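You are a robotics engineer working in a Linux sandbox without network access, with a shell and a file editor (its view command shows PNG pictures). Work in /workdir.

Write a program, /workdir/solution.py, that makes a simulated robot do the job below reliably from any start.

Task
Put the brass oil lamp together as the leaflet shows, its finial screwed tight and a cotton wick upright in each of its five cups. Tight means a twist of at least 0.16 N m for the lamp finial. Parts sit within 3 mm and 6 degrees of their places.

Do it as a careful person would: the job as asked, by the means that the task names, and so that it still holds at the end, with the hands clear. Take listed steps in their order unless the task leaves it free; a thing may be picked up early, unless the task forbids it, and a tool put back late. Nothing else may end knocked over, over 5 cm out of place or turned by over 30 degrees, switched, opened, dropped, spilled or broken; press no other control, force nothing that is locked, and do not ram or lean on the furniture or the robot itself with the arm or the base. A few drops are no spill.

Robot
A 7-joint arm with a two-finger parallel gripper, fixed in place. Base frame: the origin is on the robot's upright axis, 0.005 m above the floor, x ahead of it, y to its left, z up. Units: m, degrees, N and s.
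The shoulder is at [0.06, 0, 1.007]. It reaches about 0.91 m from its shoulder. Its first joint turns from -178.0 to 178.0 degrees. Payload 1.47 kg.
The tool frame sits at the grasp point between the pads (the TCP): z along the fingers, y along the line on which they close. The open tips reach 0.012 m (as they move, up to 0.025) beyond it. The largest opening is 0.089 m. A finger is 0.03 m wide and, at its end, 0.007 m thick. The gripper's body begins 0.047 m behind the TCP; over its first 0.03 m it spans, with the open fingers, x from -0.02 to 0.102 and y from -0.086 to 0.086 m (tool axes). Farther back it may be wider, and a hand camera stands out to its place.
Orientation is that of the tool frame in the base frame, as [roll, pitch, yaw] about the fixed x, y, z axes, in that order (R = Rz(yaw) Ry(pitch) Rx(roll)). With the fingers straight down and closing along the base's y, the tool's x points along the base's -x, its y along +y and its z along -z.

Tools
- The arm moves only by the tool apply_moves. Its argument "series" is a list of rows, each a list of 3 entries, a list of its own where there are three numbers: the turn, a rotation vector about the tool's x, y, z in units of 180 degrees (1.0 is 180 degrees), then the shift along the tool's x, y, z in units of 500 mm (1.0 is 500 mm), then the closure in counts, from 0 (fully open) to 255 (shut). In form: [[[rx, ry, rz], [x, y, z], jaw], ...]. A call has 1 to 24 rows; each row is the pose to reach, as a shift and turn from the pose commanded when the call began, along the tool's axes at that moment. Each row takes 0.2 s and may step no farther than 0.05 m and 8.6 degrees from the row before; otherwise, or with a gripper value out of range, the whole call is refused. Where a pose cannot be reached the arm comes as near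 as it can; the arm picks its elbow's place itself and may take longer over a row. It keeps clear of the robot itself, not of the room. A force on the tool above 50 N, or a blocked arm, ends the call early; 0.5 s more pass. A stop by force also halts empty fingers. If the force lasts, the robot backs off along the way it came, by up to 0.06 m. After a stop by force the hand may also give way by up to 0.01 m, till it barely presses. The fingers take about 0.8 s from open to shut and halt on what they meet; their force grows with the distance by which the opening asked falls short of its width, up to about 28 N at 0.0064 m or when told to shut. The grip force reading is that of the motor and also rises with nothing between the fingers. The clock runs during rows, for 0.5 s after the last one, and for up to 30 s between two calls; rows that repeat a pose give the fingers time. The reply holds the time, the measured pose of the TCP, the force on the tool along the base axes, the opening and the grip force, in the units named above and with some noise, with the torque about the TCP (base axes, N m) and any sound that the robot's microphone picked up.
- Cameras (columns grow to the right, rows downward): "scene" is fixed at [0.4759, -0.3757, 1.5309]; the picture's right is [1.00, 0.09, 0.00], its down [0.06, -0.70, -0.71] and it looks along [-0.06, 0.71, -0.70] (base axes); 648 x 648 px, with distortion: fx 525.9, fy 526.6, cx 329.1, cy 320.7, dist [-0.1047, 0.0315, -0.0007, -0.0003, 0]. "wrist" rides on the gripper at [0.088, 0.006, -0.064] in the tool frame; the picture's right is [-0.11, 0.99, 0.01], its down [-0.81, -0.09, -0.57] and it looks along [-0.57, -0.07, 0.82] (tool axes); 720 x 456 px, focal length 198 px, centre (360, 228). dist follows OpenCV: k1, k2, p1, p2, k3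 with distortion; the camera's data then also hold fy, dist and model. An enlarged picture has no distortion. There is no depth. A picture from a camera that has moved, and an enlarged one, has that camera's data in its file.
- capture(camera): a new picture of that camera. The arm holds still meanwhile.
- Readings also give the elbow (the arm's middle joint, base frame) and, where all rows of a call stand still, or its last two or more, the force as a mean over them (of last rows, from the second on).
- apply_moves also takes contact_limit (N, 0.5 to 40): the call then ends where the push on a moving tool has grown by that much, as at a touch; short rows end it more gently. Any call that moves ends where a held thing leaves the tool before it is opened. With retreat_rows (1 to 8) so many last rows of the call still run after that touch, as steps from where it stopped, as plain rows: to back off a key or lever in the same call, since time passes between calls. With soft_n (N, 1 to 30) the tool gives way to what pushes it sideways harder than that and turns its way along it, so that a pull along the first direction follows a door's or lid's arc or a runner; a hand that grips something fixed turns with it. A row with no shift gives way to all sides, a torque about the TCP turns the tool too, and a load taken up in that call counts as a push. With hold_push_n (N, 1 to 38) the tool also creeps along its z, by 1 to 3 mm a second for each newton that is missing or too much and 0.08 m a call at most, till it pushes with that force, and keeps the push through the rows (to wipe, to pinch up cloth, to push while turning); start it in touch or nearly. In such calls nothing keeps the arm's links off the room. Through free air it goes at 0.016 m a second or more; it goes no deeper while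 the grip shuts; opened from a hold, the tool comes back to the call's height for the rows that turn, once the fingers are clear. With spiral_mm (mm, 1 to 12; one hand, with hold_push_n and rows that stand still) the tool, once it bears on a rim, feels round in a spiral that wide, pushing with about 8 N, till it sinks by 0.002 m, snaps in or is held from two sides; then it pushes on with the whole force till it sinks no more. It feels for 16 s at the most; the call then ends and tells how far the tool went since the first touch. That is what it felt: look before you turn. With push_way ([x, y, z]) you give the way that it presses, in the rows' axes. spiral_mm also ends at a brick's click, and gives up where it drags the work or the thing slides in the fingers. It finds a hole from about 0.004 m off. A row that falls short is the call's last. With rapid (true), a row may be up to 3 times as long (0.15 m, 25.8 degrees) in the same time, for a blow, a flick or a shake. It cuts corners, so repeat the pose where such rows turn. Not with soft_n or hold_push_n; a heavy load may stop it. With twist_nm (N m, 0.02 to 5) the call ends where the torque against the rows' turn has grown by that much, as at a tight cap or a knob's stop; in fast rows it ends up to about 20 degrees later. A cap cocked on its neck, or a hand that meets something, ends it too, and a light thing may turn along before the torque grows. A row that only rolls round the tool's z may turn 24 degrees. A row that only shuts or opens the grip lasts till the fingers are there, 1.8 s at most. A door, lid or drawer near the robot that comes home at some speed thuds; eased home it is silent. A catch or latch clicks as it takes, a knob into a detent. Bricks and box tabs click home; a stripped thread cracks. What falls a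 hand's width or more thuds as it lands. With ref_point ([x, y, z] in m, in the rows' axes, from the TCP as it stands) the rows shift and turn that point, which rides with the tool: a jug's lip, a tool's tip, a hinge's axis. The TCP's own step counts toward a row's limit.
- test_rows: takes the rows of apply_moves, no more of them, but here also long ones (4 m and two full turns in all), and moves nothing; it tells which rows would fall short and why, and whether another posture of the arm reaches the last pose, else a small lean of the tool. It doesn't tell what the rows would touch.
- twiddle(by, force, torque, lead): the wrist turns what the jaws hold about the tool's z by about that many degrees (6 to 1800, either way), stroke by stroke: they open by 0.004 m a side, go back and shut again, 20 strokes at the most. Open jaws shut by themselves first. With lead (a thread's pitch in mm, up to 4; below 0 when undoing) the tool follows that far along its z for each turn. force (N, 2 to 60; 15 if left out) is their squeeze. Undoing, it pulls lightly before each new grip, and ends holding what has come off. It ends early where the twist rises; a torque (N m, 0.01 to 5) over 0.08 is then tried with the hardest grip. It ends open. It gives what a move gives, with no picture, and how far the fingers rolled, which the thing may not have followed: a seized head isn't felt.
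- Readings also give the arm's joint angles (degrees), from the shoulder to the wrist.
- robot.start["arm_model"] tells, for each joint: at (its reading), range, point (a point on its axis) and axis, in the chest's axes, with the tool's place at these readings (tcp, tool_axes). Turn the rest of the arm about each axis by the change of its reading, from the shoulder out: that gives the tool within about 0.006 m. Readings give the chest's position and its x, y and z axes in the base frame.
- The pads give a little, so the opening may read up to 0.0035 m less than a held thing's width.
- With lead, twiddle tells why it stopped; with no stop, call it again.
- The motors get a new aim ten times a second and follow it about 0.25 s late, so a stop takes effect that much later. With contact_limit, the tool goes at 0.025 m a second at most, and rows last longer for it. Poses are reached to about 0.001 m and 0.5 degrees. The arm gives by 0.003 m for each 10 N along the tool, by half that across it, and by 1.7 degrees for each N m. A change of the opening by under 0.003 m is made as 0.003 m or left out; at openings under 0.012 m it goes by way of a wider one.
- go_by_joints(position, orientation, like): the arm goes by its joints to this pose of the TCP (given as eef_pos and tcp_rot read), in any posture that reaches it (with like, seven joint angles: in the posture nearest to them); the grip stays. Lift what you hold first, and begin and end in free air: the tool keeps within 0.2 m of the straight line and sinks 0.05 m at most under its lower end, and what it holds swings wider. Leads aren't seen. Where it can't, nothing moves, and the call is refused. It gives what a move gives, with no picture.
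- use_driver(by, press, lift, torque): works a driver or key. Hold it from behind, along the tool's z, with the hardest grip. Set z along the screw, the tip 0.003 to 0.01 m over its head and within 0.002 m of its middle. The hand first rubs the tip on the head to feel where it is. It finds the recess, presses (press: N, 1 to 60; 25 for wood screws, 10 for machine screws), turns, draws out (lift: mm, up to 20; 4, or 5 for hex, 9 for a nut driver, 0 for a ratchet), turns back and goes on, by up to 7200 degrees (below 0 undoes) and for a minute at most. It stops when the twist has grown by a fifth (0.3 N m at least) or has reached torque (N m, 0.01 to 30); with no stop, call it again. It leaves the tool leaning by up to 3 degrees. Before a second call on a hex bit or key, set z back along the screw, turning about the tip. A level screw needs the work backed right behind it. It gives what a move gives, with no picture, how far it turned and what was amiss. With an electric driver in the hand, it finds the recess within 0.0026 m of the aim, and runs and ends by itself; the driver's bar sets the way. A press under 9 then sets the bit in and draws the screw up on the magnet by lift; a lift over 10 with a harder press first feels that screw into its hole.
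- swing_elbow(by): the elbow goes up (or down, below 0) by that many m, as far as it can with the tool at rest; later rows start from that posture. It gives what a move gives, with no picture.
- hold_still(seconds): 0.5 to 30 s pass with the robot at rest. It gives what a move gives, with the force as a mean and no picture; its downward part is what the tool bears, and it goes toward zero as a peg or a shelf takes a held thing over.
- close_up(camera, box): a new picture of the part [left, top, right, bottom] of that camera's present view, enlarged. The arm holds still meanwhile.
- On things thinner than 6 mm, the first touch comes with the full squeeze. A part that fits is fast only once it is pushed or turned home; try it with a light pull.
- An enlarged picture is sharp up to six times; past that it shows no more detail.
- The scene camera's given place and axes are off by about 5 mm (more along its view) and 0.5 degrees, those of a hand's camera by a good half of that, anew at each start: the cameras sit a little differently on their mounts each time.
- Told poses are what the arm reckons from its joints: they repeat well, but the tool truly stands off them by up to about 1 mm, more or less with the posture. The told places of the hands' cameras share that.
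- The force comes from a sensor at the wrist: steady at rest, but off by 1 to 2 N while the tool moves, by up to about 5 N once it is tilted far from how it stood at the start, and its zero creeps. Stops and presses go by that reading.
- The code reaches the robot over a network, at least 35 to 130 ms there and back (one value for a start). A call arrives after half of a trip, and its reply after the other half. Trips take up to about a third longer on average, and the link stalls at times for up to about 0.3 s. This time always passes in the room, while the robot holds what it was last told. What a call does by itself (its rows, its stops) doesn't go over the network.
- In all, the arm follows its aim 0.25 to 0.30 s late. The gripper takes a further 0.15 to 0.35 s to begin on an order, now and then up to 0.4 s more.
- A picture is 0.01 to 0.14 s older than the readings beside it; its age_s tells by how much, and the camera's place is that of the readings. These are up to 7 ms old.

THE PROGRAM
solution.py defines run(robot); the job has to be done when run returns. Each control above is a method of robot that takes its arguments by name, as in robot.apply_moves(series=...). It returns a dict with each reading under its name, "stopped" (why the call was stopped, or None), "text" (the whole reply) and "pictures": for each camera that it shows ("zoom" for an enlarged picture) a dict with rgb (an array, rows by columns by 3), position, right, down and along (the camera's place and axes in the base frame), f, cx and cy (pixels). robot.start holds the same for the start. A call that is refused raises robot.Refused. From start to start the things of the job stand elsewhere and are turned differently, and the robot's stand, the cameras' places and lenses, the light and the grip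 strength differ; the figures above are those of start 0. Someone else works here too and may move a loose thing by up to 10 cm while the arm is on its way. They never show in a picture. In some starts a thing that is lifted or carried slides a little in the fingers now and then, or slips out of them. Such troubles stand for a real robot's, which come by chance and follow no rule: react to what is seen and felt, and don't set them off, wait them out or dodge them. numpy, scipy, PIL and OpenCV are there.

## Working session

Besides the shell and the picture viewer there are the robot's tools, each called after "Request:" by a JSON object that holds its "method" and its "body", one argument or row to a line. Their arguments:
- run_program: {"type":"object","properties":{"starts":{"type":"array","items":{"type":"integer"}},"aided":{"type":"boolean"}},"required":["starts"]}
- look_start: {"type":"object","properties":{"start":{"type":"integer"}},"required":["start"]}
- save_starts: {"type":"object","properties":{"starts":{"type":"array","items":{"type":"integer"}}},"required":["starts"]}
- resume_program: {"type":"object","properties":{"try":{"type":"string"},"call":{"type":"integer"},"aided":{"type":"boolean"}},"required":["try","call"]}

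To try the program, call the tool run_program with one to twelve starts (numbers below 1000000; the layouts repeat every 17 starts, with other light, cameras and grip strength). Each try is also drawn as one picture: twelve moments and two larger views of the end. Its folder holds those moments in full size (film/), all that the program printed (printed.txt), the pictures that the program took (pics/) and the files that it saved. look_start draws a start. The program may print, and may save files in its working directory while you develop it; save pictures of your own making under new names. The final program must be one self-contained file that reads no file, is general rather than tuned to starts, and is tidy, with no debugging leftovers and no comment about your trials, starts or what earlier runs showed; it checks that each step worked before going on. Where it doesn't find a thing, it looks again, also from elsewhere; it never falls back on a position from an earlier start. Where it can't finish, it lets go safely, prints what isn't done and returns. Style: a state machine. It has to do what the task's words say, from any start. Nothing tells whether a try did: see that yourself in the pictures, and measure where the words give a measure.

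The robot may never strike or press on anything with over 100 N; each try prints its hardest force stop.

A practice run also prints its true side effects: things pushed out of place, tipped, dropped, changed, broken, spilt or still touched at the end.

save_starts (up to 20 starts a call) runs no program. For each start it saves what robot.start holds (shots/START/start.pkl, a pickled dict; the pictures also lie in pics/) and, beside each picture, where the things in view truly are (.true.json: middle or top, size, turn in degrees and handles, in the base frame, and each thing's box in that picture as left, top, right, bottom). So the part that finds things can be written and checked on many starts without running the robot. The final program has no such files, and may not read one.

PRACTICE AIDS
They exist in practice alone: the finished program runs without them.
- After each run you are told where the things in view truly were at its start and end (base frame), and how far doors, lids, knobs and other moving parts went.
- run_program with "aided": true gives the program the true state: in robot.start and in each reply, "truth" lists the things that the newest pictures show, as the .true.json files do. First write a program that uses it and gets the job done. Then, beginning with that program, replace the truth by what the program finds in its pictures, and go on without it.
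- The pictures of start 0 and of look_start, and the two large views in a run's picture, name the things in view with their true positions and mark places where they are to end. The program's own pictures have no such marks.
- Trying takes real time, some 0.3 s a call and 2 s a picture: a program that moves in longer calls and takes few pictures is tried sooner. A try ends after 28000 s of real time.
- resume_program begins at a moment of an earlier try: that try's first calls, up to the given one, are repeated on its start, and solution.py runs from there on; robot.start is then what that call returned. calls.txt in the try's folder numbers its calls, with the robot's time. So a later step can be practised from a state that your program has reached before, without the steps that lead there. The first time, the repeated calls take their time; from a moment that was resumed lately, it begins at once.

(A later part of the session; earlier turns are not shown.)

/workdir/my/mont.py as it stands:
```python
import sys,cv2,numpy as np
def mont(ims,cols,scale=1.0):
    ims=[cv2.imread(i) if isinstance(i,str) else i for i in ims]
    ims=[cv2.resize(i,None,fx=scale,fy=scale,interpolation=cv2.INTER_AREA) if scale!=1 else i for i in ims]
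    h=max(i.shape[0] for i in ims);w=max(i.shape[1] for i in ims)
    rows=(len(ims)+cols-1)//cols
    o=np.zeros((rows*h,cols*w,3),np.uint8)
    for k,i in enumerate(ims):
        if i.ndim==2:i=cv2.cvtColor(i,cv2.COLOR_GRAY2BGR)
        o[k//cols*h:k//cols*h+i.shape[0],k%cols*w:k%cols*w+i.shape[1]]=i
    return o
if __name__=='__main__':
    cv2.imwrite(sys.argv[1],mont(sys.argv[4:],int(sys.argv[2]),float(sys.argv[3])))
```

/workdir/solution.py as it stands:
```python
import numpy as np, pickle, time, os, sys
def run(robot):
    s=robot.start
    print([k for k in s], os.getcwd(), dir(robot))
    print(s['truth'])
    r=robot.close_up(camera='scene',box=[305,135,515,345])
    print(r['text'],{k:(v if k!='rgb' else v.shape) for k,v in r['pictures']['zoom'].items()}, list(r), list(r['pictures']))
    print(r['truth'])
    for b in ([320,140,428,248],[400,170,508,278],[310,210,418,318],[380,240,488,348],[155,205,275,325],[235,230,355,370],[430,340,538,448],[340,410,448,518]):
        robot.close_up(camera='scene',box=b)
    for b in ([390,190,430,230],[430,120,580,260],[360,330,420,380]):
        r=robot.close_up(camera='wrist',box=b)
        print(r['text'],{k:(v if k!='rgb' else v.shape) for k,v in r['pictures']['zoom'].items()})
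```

View /workdir/my/a.png

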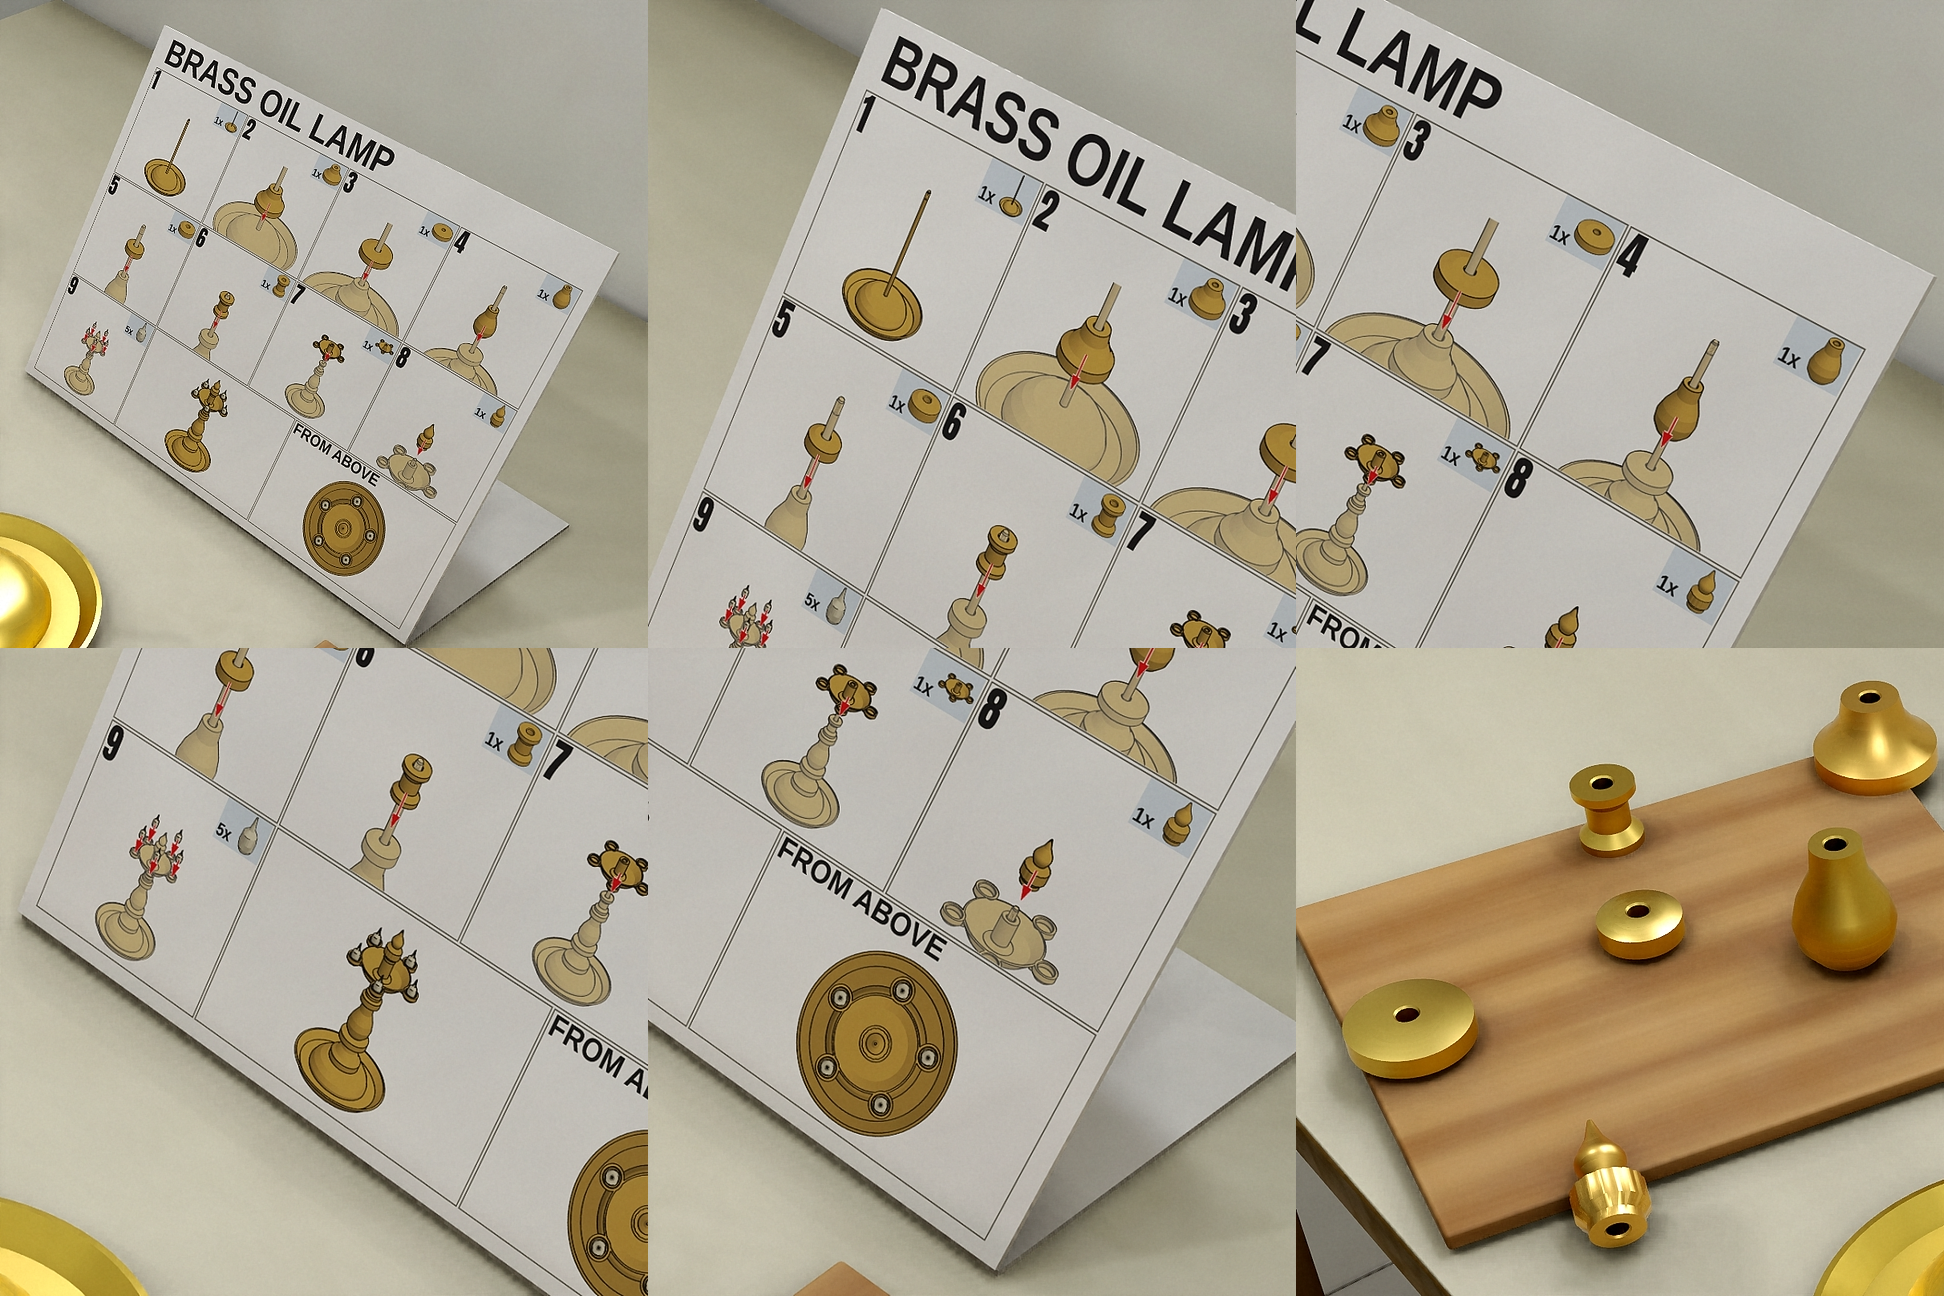

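View /workdir/my/b.png

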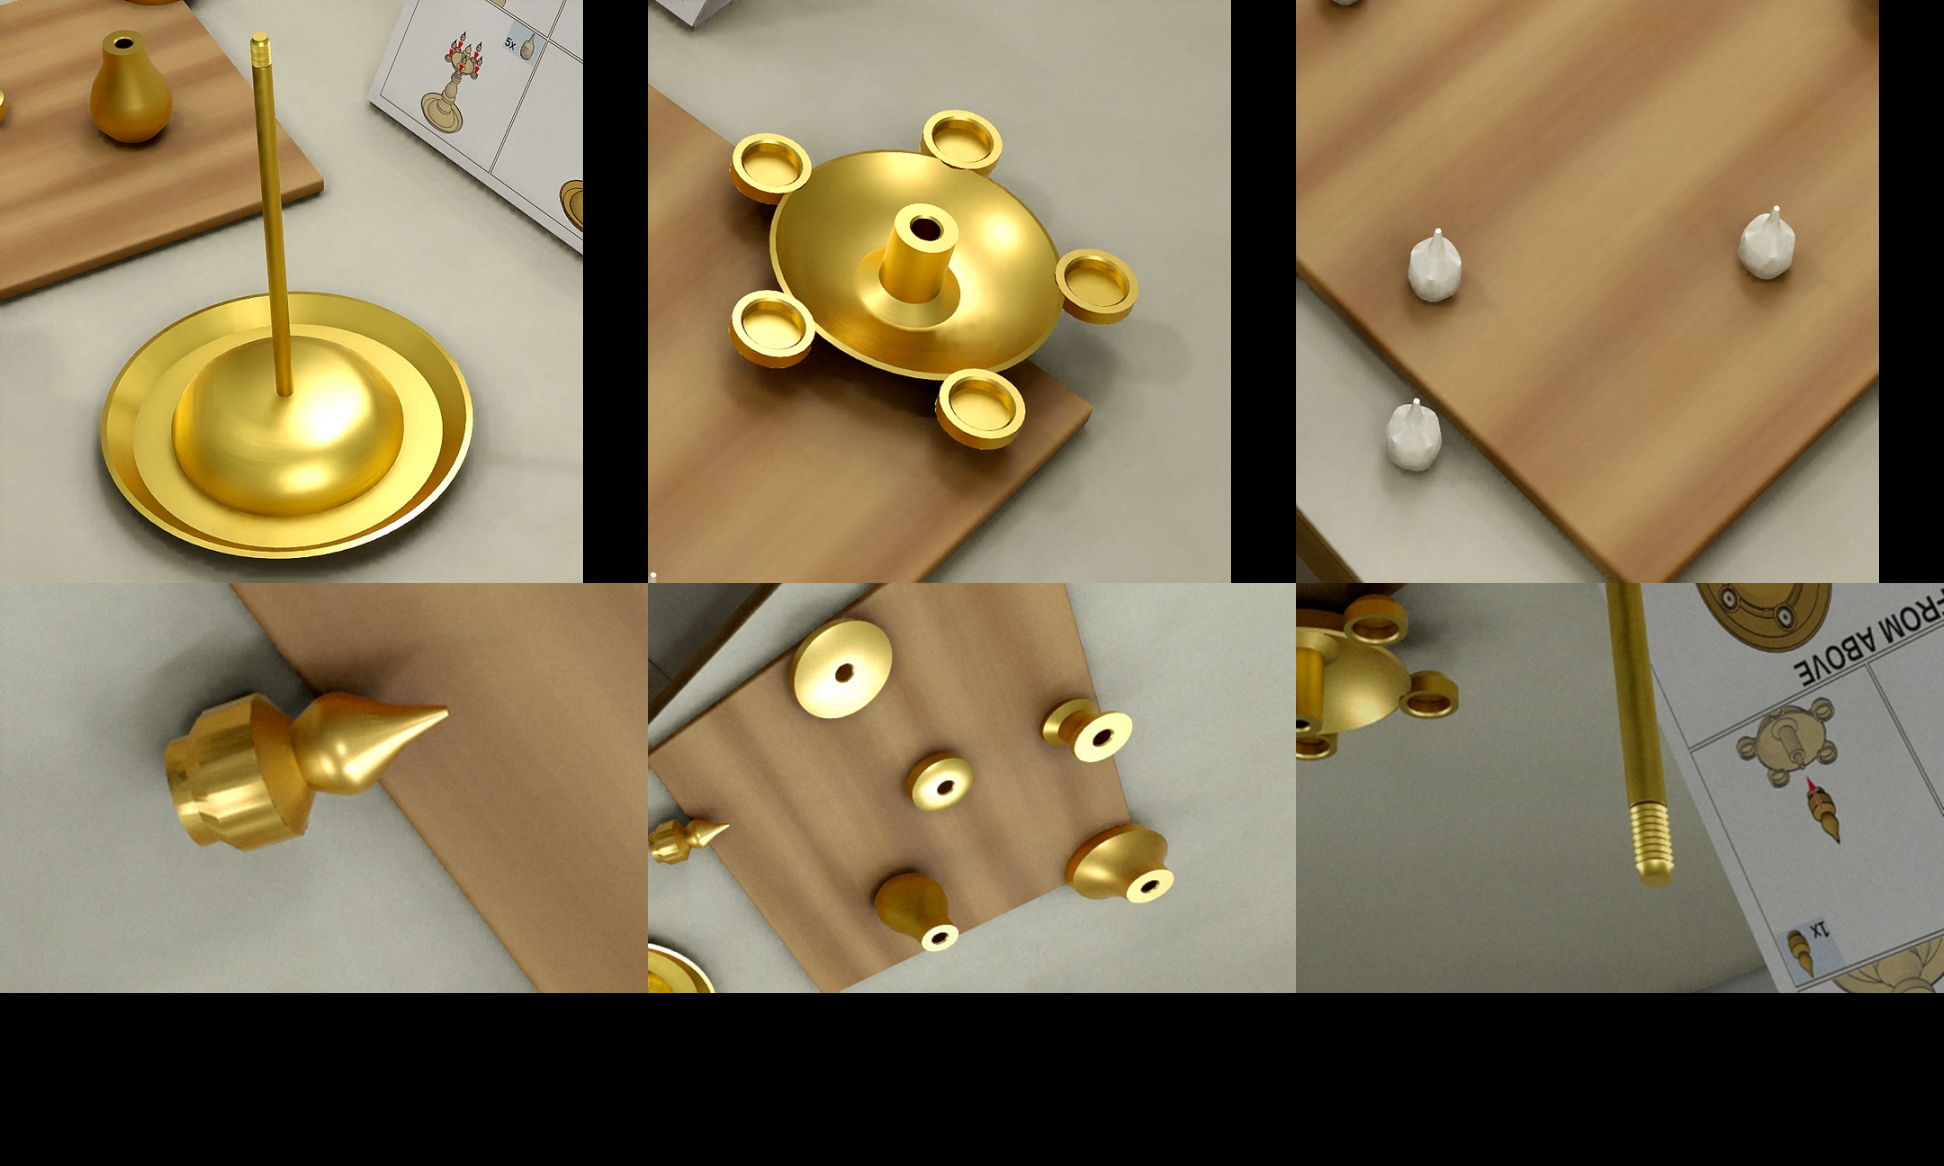

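```bash
cd /workdir; python3 -c "
import pickle,numpy as np
from scipy.spatial.transform import Rotation as Ro
np.set_printoptions(precision=3,suppress=True)
for s in range(20):
    d=pickle.load(open(f'shots/{s}/start.pkl','rb'))
    R=Ro.from_euler('xyz',d['tcp_rot'],degrees=True).as_matrix();w=d['pictures']['wrist']
    print(s,R.T@(w['position']-d['eef_pos']),R.T@w['right'],R.T@w['along'],w['f'],w.get('dist'))
"
cat > my/base.py <<'E'
import numpy as np, pickle, time, os, sys, cv2
from scipy.spatial.transform import Rotation as Ro
np.set_printoptions(precision=4,suppress=True,linewidth=160)
def unit(v): v=np.asarray(v,float); return v/np.linalg.norm(v)
def pose(r): return np.array(r['eef_pos']),Ro.from_euler('xyz',r['tcp_rot'],degrees=True).as_matrix()
def toolR(az,th):
    # az: heading of the tool's x when upright; th>0: camera on top
    a=np.radians(az);x=np.array([np.cos(a),np.sin(a),0]);z=np.array([0,0,-1.]);y=np.cross(z,x)
    return np.c_[x,y,z]@Ro.from_rotvec([0,np.radians(th),0]).as_matrix()
class Arm:
    def __init__(s,robot): s.robot=robot;s.r=robot.start;s.jaw=0
    def go(s,p=None,R=None,jaw=None,step=.04,hold=0,v=True,**kw):
        if jaw is not None: s.jaw=jaw
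        while True:
            p0,R0=pose(s.r)
            d=np.zeros(3) if p is None else R0.T@(np.array(p)-p0)
            w=np.zeros(3) if R is None else Ro.from_matrix(R0.T@R).as_rotvec(degrees=True)
            n=max(1,int(np.ceil(max(np.linalg.norm(d)/step,np.linalg.norm(w)/8))))
            rows=[[list(w*k/n/180),list(d*k/n/.5),s.jaw] for k in range(1,min(n,24)+1)]
            rows=(rows+[rows[-1]]*hold)[:24]
            t=time.time()
            s.r=s.robot.apply_moves(series=rows,**kw)
            if v: print('[%.1fs]'%(time.time()-t),s.brief())
            if n<=24 or s.r['stopped']: return s.r
    def brief(s):
        return ' | '.join(l for l in s.r['text'].split('\n') if not l.startswith(('chest','elbow')))
def proj(c,P):
    q=(np.array(P)-c['position'])@np.c_[c['right'],c['down'],c['along']]
    x,y=q[...,0]/q[...,2],q[...,1]/q[...,2]
    if c.get('dist') is not None:
        r2=x*x+y*y;k=1+c['dist'][0]*r2+c['dist'][1]*r2*r2;x=x*k;y=y*k
    return np.stack([c['f']*x+c['cx'],c.get('fy',c['f'])*y+c['cy']],-1)
def zoom(robot,name,c,P,rad):
    u=proj(c,P);H,W=c['rgb'].shape[:2]
    h=min(max(c['f']*rad/((np.array(P)-c['position'])@c['along']),H/14),H/2);w=h*W/H
    x=np.clip(u[0],w,W-w);y=np.clip(u[1],h,H-h)
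    return robot.close_up(camera=name,box=[float(x-w),float(y-h),float(x+w),float(y+h)])
E
cat my/base.py > solution.py; cat >> solution.py <<'E'
def run(robot):
    a=Arm(robot);sc=robot.start['pictures']['scene'];out=[]
    p=np.array([.45,.05,1.12])
    a.go([.1,.36,1.12]); print(list(a.r),list(a.r['pictures']))
    v=unit(p+[0,0,.07]-sc['position'])
    x=unit(np.cross([0,0,1],v)); 
    R=np.c_[x,v,np.cross(x,v)]
    print(R)
    for jaw in (0,128,255):
        a.go(p,R,jaw,hold=4)
        r=zoom(robot,'scene',sc,p-R[:,2]*.08,.13);out.append((pose(a.r),r['pictures']['zoom'],a.r['opening']))
    r=zoom(robot,'scene',sc,p-R[:,2]*.15,.25);out.append((pose(a.r),r['pictures']['zoom'],a.r['opening']))
    R2=R@Ro.from_euler('z',-90,degrees=True).as_matrix()
    for jaw in (0,64,128,192,255):
        a.go(p,R2,jaw,hold=4)
        r=zoom(robot,'scene',sc,p-R[:,2]*.08,.13);out.append((pose(a.r),r['pictures']['zoom'],a.r['opening']))
    pickle.dump(out,open('o.pkl','wb'))
    print(robot.test_rows(series=[[[0,0,0],[0,1.5,0],0],[[0,0.5,0],[0,0,0],0]]))
    print(robot.test_rows(series=[[[0,0,0],[0,.1,0],0]]))
    print(robot.test_rows(series=[[[0,0,.9],[0,0,0],0]]))
    print(robot.test_rows(series=[[[0,0,-.9],[0,0,0],0]]))
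E
```

```text
0 [ 0.088  0.005 -0.064] [-0.115  0.993  0.007] [-0.57  -0.071  0.819] 198.0 None
1 [ 0.092  0.005 -0.069] [0.088 0.996 0.003] [-0.543  0.046  0.838] 206.3 None
2 [ 0.082  0.002 -0.064] [-0.069  0.998  0.015] [-0.551 -0.05   0.833] 239.4 None
3 [ 0.087  0.    -0.066] [-0.064  0.996 -0.063] [-0.504  0.022  0.863] 248.0 None
4 [ 0.092 -0.001 -0.07 ] [-0.004  0.999 -0.051] [-0.516  0.042  0.855] 220.4 None
5 [ 0.086  0.004 -0.065] [-0.05   0.998  0.046] [-0.528 -0.065  0.847] 243.3 None
6 [ 0.086  0.004 -0.068] [-0.102  0.995 -0.018] [-0.574 -0.044  0.818] 198.3 None
7 [ 0.092  0.    -0.066] [0.054 0.995 0.08 ] [-0.59  -0.032  0.806] 218.3 None
8 [ 0.091  0.003 -0.066] [-0.006  1.     0.022] [-0.551 -0.022  0.834] 249.0 None
9 [ 0.088 -0.003 -0.064] [-0.018  1.    -0.012] [-0.564 -0.001  0.826] 228.8 None
10 [ 0.093 -0.003 -0.071] [-0.004  0.998  0.063] [-0.46  -0.058  0.886] 240.7 None
11 [ 0.091 -0.003 -0.066] [ 0.062  0.998 -0.013] [-0.554  0.045  0.831] 242.1 None
12 [ 0.087  0.001 -0.064] [-0.061  0.998 -0.031] [-0.568 -0.009  0.823] 210.3 None
13 [ 0.091  0.005 -0.066] [0.034 0.999 0.013] [-0.462  0.004  0.887] 207.7 None
14 [ 0.09   0.002 -0.065] [-0.06   0.995 -0.079] [-0.516  0.037  0.856] 203.8 None
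15 [ 0.088  0.001 -0.067] [0.054 0.999 0.006] [-0.574  0.026  0.818] 225.0 None
16 [ 0.088  0.005 -0.066] [ 0.028  1.    -0.006] [-0.46   0.018  0.888] 200.9 None
17 [ 0.084 -0.004 -0.065] [0.037 0.995 0.097] [-0.446 -0.07   0.892] 240.7 None
18 [ 0.081 -0.007 -0.064] [0.009 1.    0.01 ] [-0.44  -0.005  0.898] 228.7 None
19 [ 0.083  0.002 -0.065] [0.098 0.995 0.036] [-0.462  0.014  0.887] 214.3 None
```

Request:
{"method": "run_program", "body": {
  "starts": [0],
  "aided": true
}}

```text
start 0: the program ran to its end; ended at 18 s after 22 calls; force stops 0; side effects: none; picture: runs/003_start0/film.png
truly, at the start (base frame, m): lamp foot middle [0.335, 0.377, 0.858], turned 128.0 degrees; lamp bell middle [0.203, 0.754, 0.764], turned 105.0 degrees; wide lamp collar middle [0.038, 0.526, 0.754], turned 144.0 degrees; lamp vase middle [0.216, 0.605, 0.776], turned -37.0 degrees; narrow lamp collar middle [0.121, 0.606, 0.754], turned 122.0 degrees; lamp neck middle [0.089, 0.68, 0.762], turned 131.0 degrees; lamp oil dish middle [0.702, 0.242, 0.765], turned -22.0 degrees; cotton wick middle [0.459, 0.191, 0.762], turned 155.0 degrees; cotton wick middle [0.356, 0.177, 0.75], turned -58.0 degrees; cotton wick middle [0.599, 0.096, 0.762], turned 81.0 degrees; cotton wick middle [0.489, 0.029, 0.75], turned 115.0 degrees; cotton wick middle [0.494, 0.08, 0.762], turned 155.0 degrees; lamp finial middle [0.145, 0.439, 0.755], turned -76.0 degrees; lamp stem board middle [0.141, 0.59, 0.74], turned -57.0 degrees
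truly, at the end (base frame, m): lamp foot middle [0.335, 0.377, 0.858], turned 128.0 degrees; wide lamp collar middle [0.038, 0.526, 0.754], turned 144.0 degrees; lamp oil dish middle [0.702, 0.242, 0.765], turned -22.0 degrees; cotton wick middle [0.459, 0.191, 0.762], turned 155.0 degrees; cotton wick middle [0.356, 0.177, 0.75], turned -58.0 degrees; cotton wick middle [0.599, 0.096, 0.762], turned 81.0 degrees; cotton wick middle [0.489, 0.029, 0.75], turned 115.0 degrees; cotton wick middle [0.494, 0.08, 0.762], turned 155.0 degrees; lamp wick board middle [0.569, 0.173, 0.74], turned -43.0 degrees
173, 0.74], 'size': [0.247, 0.293, 0.011], 'yaw': -43.0, 'tilt': 0, 'foot_top_z': [0.735, 0.746]}], 'pictures': {}}
{'stopped': None, 'text': "would fall short: row 1 (row 1: the arm would meet the robot's body; short by 0.0 m and 162.0 degrees; another posture of the arm reaches the last pose)", 'would fall short': "row 1 (row 1: the arm would meet the robot's body; short by 0.0 m and 162.0 degrees; another posture of the arm reaches the last pose)", 'truth': [{'name': 'lamp foot', 'centre': [0.335, 0.377, 0.858], 'size': [0.186, 0.186, 0.246], 'yaw': 128.0, 'tilt': 0, 'foot_top_z': [0.735, 0.981]}, {'name': 'lamp bell', 'centre': [0.203, 0.754, 0.764], 'size': [0.06, 0.06, 0.037], 'yaw': 105.0, 'tilt': 0, 'foot_top_z': [0.746, 0.783]}, {'name': 'wide lamp collar', 'centre': [0.038, 0.526, 0.754], 'size': [0.056, 0.056, 0.016], 'yaw': 144.0, 'tilt': 0, 'foot_top_z': [0.746, 0.762]}, {'name': 'lamp vase', 'centre': [0.216, 0.605, 0.776], 'size': [0.047, 0.047, 0.059], 'yaw': -37.0, 'tilt': 0, 'foot_top_z': [0.746, 0.805]}, {'name': 'narrow lamp collar', 'centre': [0.121, 0.606, 0.754], 'size': [0.039, 0.039, 0.016], 'yaw': 122.0, 'tilt': 0, 'foot_top_z': [0.746, 0.762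]}, {'name': 'lamp neck', 'centre': [0.089, 0.68, 0.762], 'size': [0.03, 0.03, 0.032], 'yaw': 131.0, 'tilt': 0, 'foot_top_z': [0.746, 0.778]}, {'name': 'lamp oil dish', 'centre': [0.702, 0.242, 0.765], 'size': [0.145, 0.139, 0.039], 'yaw': -22.0, 'tilt': 0, 'foot_top_z': [0.746, 0.785]}, {'name': 'cotton wick', 'centre': [0.459, 0.191, 0.762], 'size': [0.017, 0.017, 0.031], 'yaw': 155.0, 'tilt': 0, 'foot_top_z': [0.746, 0.777]}, {'name': 'cotton wick', 'centre': [0.356, 0.177, 0.75], 'size': [0.017, 0.017, 0.031], 'yaw': -58.0, 'tilt': 0, 'foot_top_z': [0.735, 0.766]}, {'name': 'cotton wick', 'centre': [0.599, 0.096, 0.762], 'size': [0.017, 0.017, 0.031], 'yaw': 81.0, 'tilt': 0, 'foot_top_z': [0.746, 0.777]}, {'name': 'cotton wick', 'centre': [0.489, 0.029, 0.75], 'size': [0.017, 0.017, 0.031], 'yaw': 115.0, 'tilt': 0, 'foot_top_z': [0.735, 0.766]}, {'name': 'cotton wick', 'centre': [0.494, 0.08, 0.762], 'size': [0.017, 0.017, 0.031], 'yaw': 155.0, 'tilt': 0, 'foot_top_z': [0.746, 0.777]}, {'name': 'lamp finial', 'centre': [0.145, 0.439, 0.755], 'size': [0.031, 0.031, 0.056], 'yaw': -76.0, 'tilt': 76, 'foot_top_z': [0.732, 0.777]}, {'name': 'lamp wick board', 'centre': [0.569, 0.173, 0.74], 'size': [0.247, 0.293, 0.011], 'yaw': -43.0, 'tilt': 0, 'foot_top_z': [0.735, 0.746]}], 'pictures': {}}
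```

```bash
cd /workdir; sed "s/'truth'.*//" runs/003_start0/printed.txt | cut -c1-420; cat > my/geo.py <<'E'
import sys;sys.path.insert(0,'my')
from base import *
from mont import mont
out=pickle.load(open(sys.argv[1],'rb'))
ims=[]
for k in map(int,sys.argv[2:]):
    (p,R),c,op=out[k]
    ax=0 if abs(R[:,0]@c['along'])<abs(R[:,1]@c['along']) else 1
    S=2.4
    u,v=np.meshgrid(np.arange(640),np.arange(640))
    P=p+((u-320)/S/1000)[...,None]*R[:,ax]+((v-540)/S/1000)[...,None]*R[:,2]
    q=proj(c,P).astype(np.float32)
    im=cv2.remap(c['rgb'],q[...,0],q[...,1],cv2.INTER_LINEAR)
    im=(255*(im/255.)**.7).astype(np.uint8)[...,::-1].copy()
    for m in range(-120,121,20):
        cv2.line(im,(int(320+m*S),0),(int(320+m*S),640),(0,160,0) if m else (0,0,255),1);cv2.putText(im,str(m),(int(320+m*S),630),0,.4,(0,0,255),1)
    for m in range(-220,41,20):
        cv2.line(im,(0,int(540+m*S)),(640,int(540+m*S)),(0,160,0) if m else (0,0,255),1);cv2.putText(im,str(m),(0,int(540+m*S)),0,.4,(0,0,255),1)
    cv2.putText(im,str(op),(500,20),0,.6,(255,0,0),2)
    ims.append(im)
cv2.imwrite('my/a.png',mont(ims,3))
E
python3 my/geo.py runs/003_start0/o.pkl 0 2 3 4 6 8
```

```text
[0.7s] time: 1.2 | eef_pos: [0.1003, 0.3598, 1.1194] | tcp_rot: [-179.9, -0.1, 180.0] | contact_force: [0.6, -0.2, 0.3] | moment: [0.02, 0.07, 0.0] | opening: 0.0888 | grip_force: 0.0 | joint angles: [91.9, -21.6, -6.5, 113.1, -2.3, 88.4, -94.1] | joints allow a turn about the tool's z of: [290.0, -90.0]
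['stopped', 'text', 'time', 'eef_pos', 'tcp_rot', 'contact_force', 'moment', 'opening', 'grip_force', 'joint angles', 'elbow', "joints allow a turn about the tool's z of", 'chest position', 'chest axes', 
[[-0.9982 -0.0474  0.0379]
 [-0.0607  0.7797 -0.6232]
 [ 0.     -0.6244 -0.7811]]
[2.1s] time: 5.0 | eef_pos: [0.4494, 0.05, 1.1209] | tcp_rot: [-141.4, 0.2, -176.5] | contact_force: [0.4, 0.2, 0.3] | mean force: [0.9, 0.06, 0.42] | moment: [0.01, 0.05, -0.03] | opening: 0.0888 | grip_force: 0.0 | joint angles: [76.5, -11.9, -41.6, 105.8, -40.7, 104.1, -149.1] | joints allow a turn about the tool's z of: [320.0, -50.0]
[0.9s] time: 6.8 | eef_pos: [0.4504, 0.0501, 1.1199] | tcp_rot: [-141.4, -0.3, -176.5] | contact_force: [0.6, 0.0, 0.6] | mean force: [0.63, 0.15, 0.46] | moment: [0.06, 0.08, -0.06] | opening: 0.0439 | grip_force: 0.1 | joint angles: [76.4, -11.3, -41.9, 105.4, -40.3, 104.0, -149.8] | joints allow a turn about the tool's z of: [320.0, -50.0]
[0.9s] time: 8.5 | eef_pos: [0.4499, 0.0501, 1.1198] | tcp_rot: [-141.4, 0.2, -176.5] | contact_force: [0.5, -0.4, 0.3] | mean force: [0.36, -0.47, 0.38] | moment: [0.08, 0.06, -0.04] | opening: 0.0 | grip_force: 22.6 | joint angles: [76.4, -11.8, -41.6, 105.9, -40.6, 103.9, -149.1] | joints allow a turn about the tool's z of: [320.0, -50.0]
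[1.4s] time: 11.1 | eef_pos: [0.4504, 0.0504, 1.1199] | tcp_rot: [-156.1, -31.4, -127.2] | contact_force: [0.9, -0.1, 0.1] | moment: [0.02, 0.1, -0.08] | opening: 0.0888 | grip_force: 0.1 | joint angles: [145.3, -67.2, -53.1, 98.4, -78.0, 156.0, -175.3] | out of reach, approached as far as the arm can: row 8 (row 8: the arm would meet the robot's body; short by 0.0 m and 4.0 degrees) | joints allow a turn about the t
[0.7s] time: 12.6 | eef_pos: [0.4503, 0.0501, 1.1201] | tcp_rot: [-156.1, -31.4, -127.3] | contact_force: [1.1, 0.2, 0.4] | moment: [0.02, 0.13, -0.11] | opening: 0.0667 | grip_force: 0.2 | joint angles: [145.2, -67.1, -53.1, 98.4, -78.0, 156.0, -175.3] | out of reach, approached as far as the arm can: row 1 (row 1: the arm would meet the robot's body; short by 0.0 m and 7.0 degrees) | joints allow a turn about the t
[0.8s] time: 14.3 | eef_pos: [0.4503, 0.0501, 1.1201] | tcp_rot: [-156.1, -31.4, -127.3] | contact_force: [0.9, 0.3, 0.4] | moment: [0.0, 0.11, -0.08] | opening: 0.0439 | grip_force: 0.0 | joint angles: [145.2, -67.1, -53.1, 98.4, -78.0, 156.0, -175.3] | out of reach, approached as far as the arm can: row 1 (row 1: the arm would meet the robot's body; short by 0.0 m and 7.0 degrees) | joints allow a turn about the to
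[0.7s] time: 15.7 | eef_pos: [0.4503, 0.0501, 1.1201] | tcp_rot: [-156.1, -31.4, -127.3] | contact_force: [0.8, 0.1, 0.3] | moment: [0.01, 0.09, -0.07] | opening: 0.0221 | grip_force: 0.0 | joint angles: [145.2, -67.1, -53.1, 98.4, -78.0, 156.0, -175.3] | out of reach, approached as far as the arm can: row 1 (row 1: the arm would meet the robot's body; short by 0.0 m and 7.0 degrees) | joints allow a turn about the t
[0.8s] time: 17.2 | eef_pos: [0.4503, 0.0501, 1.1201] | tcp_rot: [-156.1, -31.4, -127.3] | contact_force: [0.9, 0.1, 0.1] | moment: [0.0, 0.1, -0.08] | opening: 0.0 | grip_force: 22.8 | joint angles: [145.2, -67.1, -53.1, 98.4, -78.0, 156.0, -175.3] | out of reach, approached as far as the arm can: row 1 (row 1: the arm would meet the robot's body; short by 0.0 m and 7.0 degrees) | joints allow a turn about the tool'
{'stopped': None, 'text': "would fall short: row 1, 2 (row 1: the arm would meet the robot's body; short by 0.139 m and 0.0 degrees; another posture of the arm reaches the last pose)", 'would fall short': "row 1, 2 (row 1: the arm would meet the robot's body; short by 0.139 m and 0.0 degrees; another posture of the arm reaches the last pose)", 
{'stopped': None, 'text': 'every row is in reach', 'every row is in reach': '', 
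{'stopped': None, 'text': 'every row is in reach', 'every row is in reach': '', 
{'stopped': None, 'text': "would fall short: row 1 (row 1: the arm would meet the robot's body; short by 0.0 m and 162.0 degrees; another posture of the arm reaches the last pose)", 'would fall short': "row 1 (row 1: the arm would meet the robot's body; short by 0.0 m and 162.0 degrees; another posture of the arm reaches the last pose)", 
```

View /workdir/my/a.png

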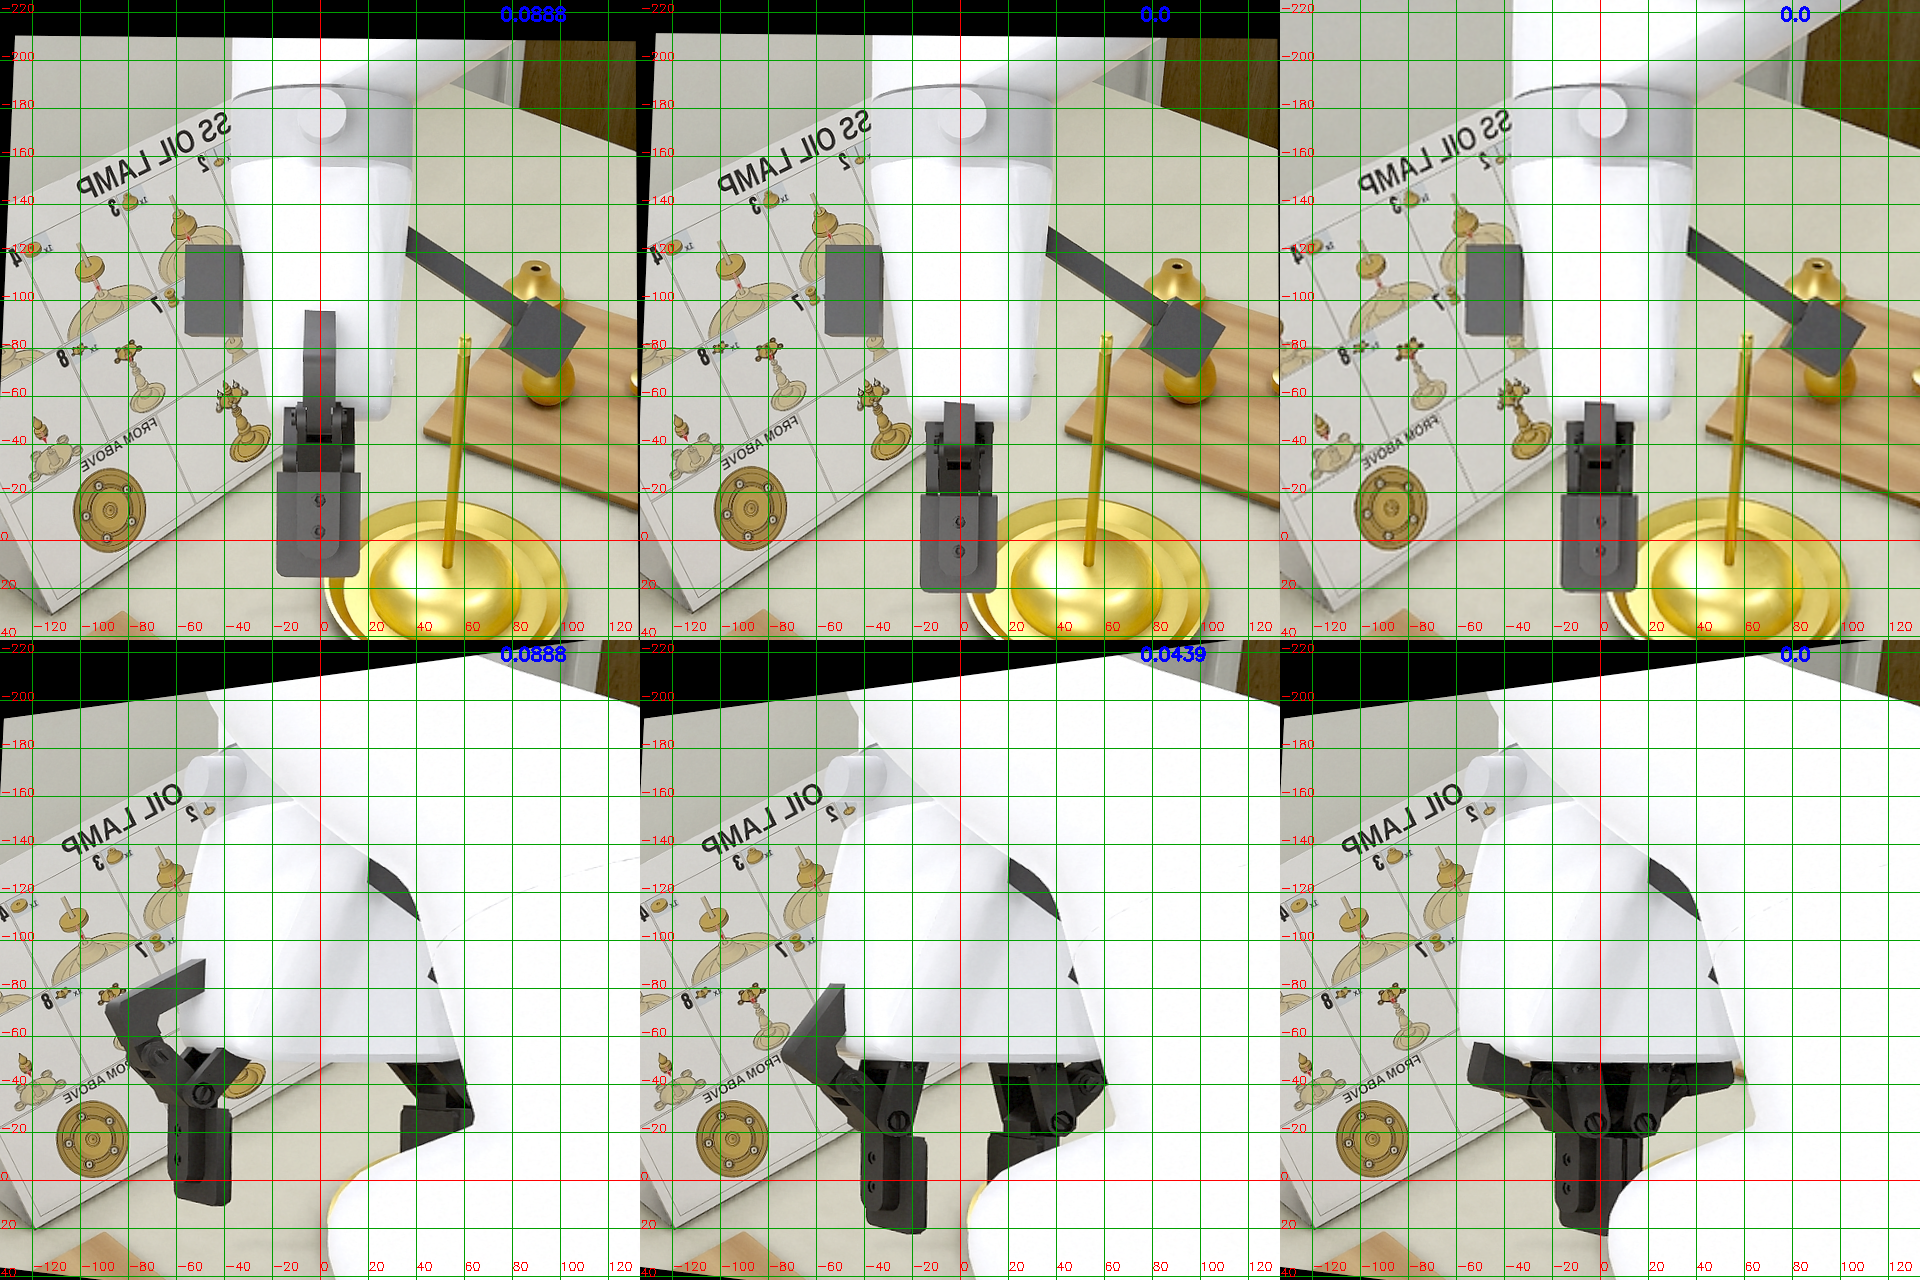

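```bash
cd /workdir; cat >> my/base.py <<'E'
_log=None
def print(*a):
    global _log
    if _log is None: _log=open('log.txt','w')
    _log.write(' '.join(map(str,a))+'\n');_log.flush()
def rot(w): return cv2.Rodrigues(np.asarray(w,float))[0]
class Kin:
    def __init__(s,st):
        m=st['arm_model'];s.q0=np.radians(m['at']);s.lim=np.radians(m['range']);o=np.array(st['chest position'])
        s.pt=np.array(m['point'])+o;s.ax=np.array([unit(a) for a in m['axis']]);s.p=np.array(m['tcp'])+o;s.R=pose(st)[1]
    def fk(s,q):
        R=np.eye(3);t=np.zeros(3);P=[];A=[]
        for i in range(7):
            P.append(R@s.pt[i]+t);A.append(R@s.ax[i])
            R=R@rot(s.ax[i]*(q[i]-s.q0[i]));t=P[-1]-R@s.pt[i]
        return R@s.p+t,R@s.R,np.array(P),np.array(A)
    def ik1(s,p,R,q):
        q=q.copy();W=np.array([1,1,0,1,1,1,1.])
        for it in range(60):
            a,B,P,A=s.fk(q)
            e=np.r_[p-a,.3*cv2.Rodrigues(R@B.T)[0].ravel()]
            if np.linalg.norm(e)<2e-4: return q
            J=np.c_[np.cross(A,a-P),.3*A].T*W
            d=W*(J.T@np.linalg.solve(J@J.T+(1e-5+.05*e@e)*np.eye(6),e))
            q=q+d*min(1,.5/abs(d).max());q[6]=(q[6]+np.pi)%(2*np.pi)-np.pi
            q[:6]=np.clip(q[:6],s.lim[:6,0]+.05,s.lim[:6,1]-.05)
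    def ik(s,p,R):
        out=[]
        w=p-R[:,2]*.25
        for j5,j6 in ((0,60),(70,50),(-70,50),(0,-40)):
            q=s.ik1(p,R,np.r_[np.arctan2(w[1],w[0]-.06),np.radians([15,0,100,j5,j6,0])])
            if q is not None and abs(q[6])<3: out.append(q)
        return min(out,key=lambda q:abs(q[4])+abs(q[6])*.5) if out else None
def joints(a,kin,p,R):
    q=kin.ik(np.array(p),R)
    if q is None: print('no ik');return False
    t=time.time()
    try: a.r=a.robot.go_by_joints(position=list(map(float,p)),orientation=list(Ro.from_matrix(R).as_euler('xyz',degrees=True)),like=list(np.degrees(q)))
    except a.robot.Refused as e: print('refused',e,np.degrees(q).round());return False
    print('J [%.1f]'%(time.time()-t),p,Ro.from_matrix(R).as_euler('xyz',degrees=True).round(1),np.degrees(q).round(1),'\n   ',a.brief());return True
E
cat my/base.py > solution.py; cat >> solution.py <<'E'
def run(robot):
    st=robot.start;a=Arm(robot);kin=Kin(st);out=[];T=st['truth']
    p0,R0=pose(st);w=st['pictures']['wrist']
    def cam():
        p,R=pose(a.r);c=dict(w)
        for k in('right','down','along'):c[k]=R@R0.T@w[k]
        c['position']=p+R@R0.T@(w['position']-p0);return c
    a.go(p0+[0,0,.05])
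    def shoot(names):
        for t in T:
            if any(n in t['name'] for n in names):
                t0=time.time()
                r=zoom(robot,'wrist',cam(),t['centre'],np.linalg.norm(t['size'][1:])*.62);out.append((t,pose(a.r),r['pictures']['zoom']));print('pic',time.time()-t0)
    for p,az,th,names in (([.11,.46,.82],-50,-35,['bell','collar','vase','neck']),([.1,.56,.86],100,0,['bell','collar','vase','neck','finial']),([.16,.5,.79],180,-30,['finial']),([.58,.17,.81],-100,-35,['dish','foot']),([.55,.14,.80],-20,-35,['wick','foot']),([.6,.2,.87],20,15,['dish']),([.36,.34,1.02],-50,-40,['foot'])):
        R=toolR(az,th)
        if not joints(a,kin,[p[0],p[1],1.08],R): continue
        a.go(p,R)
        shoot(names)
        if p[2]>1: 
            r=zoom(robot,'wrist',cam(),[.335,.377,.97],.02);out.append((T[0],pose(a.r),r['pictures']['zoom']))
        a.go([p[0],p[1],1.08],R)
    pickle.dump(out,open('o.pkl','wb'))
E
```

```text
(no output)
```

Request:
{"method": "run_program", "body": {
  "starts": [0],
  "aided": true
}}

```text
start 0: the program ran to its end; ended at 52 s after 45 calls; force stops 0; side effects: none; picture: runs/004_start0/film.png
truly, at the start (base frame, m): lamp foot middle [0.335, 0.377, 0.858], turned 128.0 degrees; lamp bell middle [0.203, 0.754, 0.764], turned 105.0 degrees; wide lamp collar middle [0.038, 0.526, 0.754], turned 144.0 degrees; lamp vase middle [0.216, 0.605, 0.776], turned -37.0 degrees; narrow lamp collar middle [0.121, 0.606, 0.754], turned 122.0 degrees; lamp neck middle [0.089, 0.68, 0.762], turned 131.0 degrees; lamp oil dish middle [0.702, 0.242, 0.765], turned -22.0 degrees; cotton wick middle [0.459, 0.191, 0.762], turned 155.0 degrees; cotton wick middle [0.356, 0.177, 0.75], turned -58.0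 degrees; cotton wick middle [0.599, 0.096, 0.762], turned 81.0 degrees; cotton wick middle [0.489, 0.029, 0.75], turned 115.0 degrees; cotton wick middle [0.494, 0.08, 0.762], turned 155.0 degrees; lamp finial middle [0.145, 0.439, 0.755], turned -76.0 degrees; lamp stem board middle [0.141, 0.59, 0.74], turned -57.0 degrees
truly, at the end (base frame, m): lamp foot middle [0.335, 0.377, 0.858], turned 128.0 degrees; lamp bell middle [0.203, 0.754, 0.764], turned 105.0 degrees; wide lamp collar middle [0.038, 0.526, 0.754], turned 144.0 degrees; lamp vase middle [0.216, 0.605, 0.776], turned -37.0 degrees; narrow lamp collar middle [0.121, 0.606, 0.754], turned 122.0 degrees; lamp neck middle [0.089, 0.68, 0.762], turned 131.0 degrees; lamp oil dish middle [0.702, 0.242, 0.765], turned -22.0 degrees; cotton wick middle [0.459, 0.191, 0.762], turned 155.0 degrees; cotton wick middle [0.356, 0.177, 0.75], turned -58.0 degrees; cotton wick middle [0.599, 0.096, 0.762], turned 81.0 degrees; cotton wick middle [0.489, 0.029, 0.75], turned 115.0 degrees; cotton wick middle [0.494, 0.08, 0.762], turned 155.0 degrees; lamp finial middle [0.145, 0.439, 0.755], turned -76.0 degrees; oil lamp leaflet middle [0.554, 0.575, 0.862], turned -44.0 degrees; lamp wick board middle [0.569, 0.173, 0.74], turned -43.0 degrees
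```

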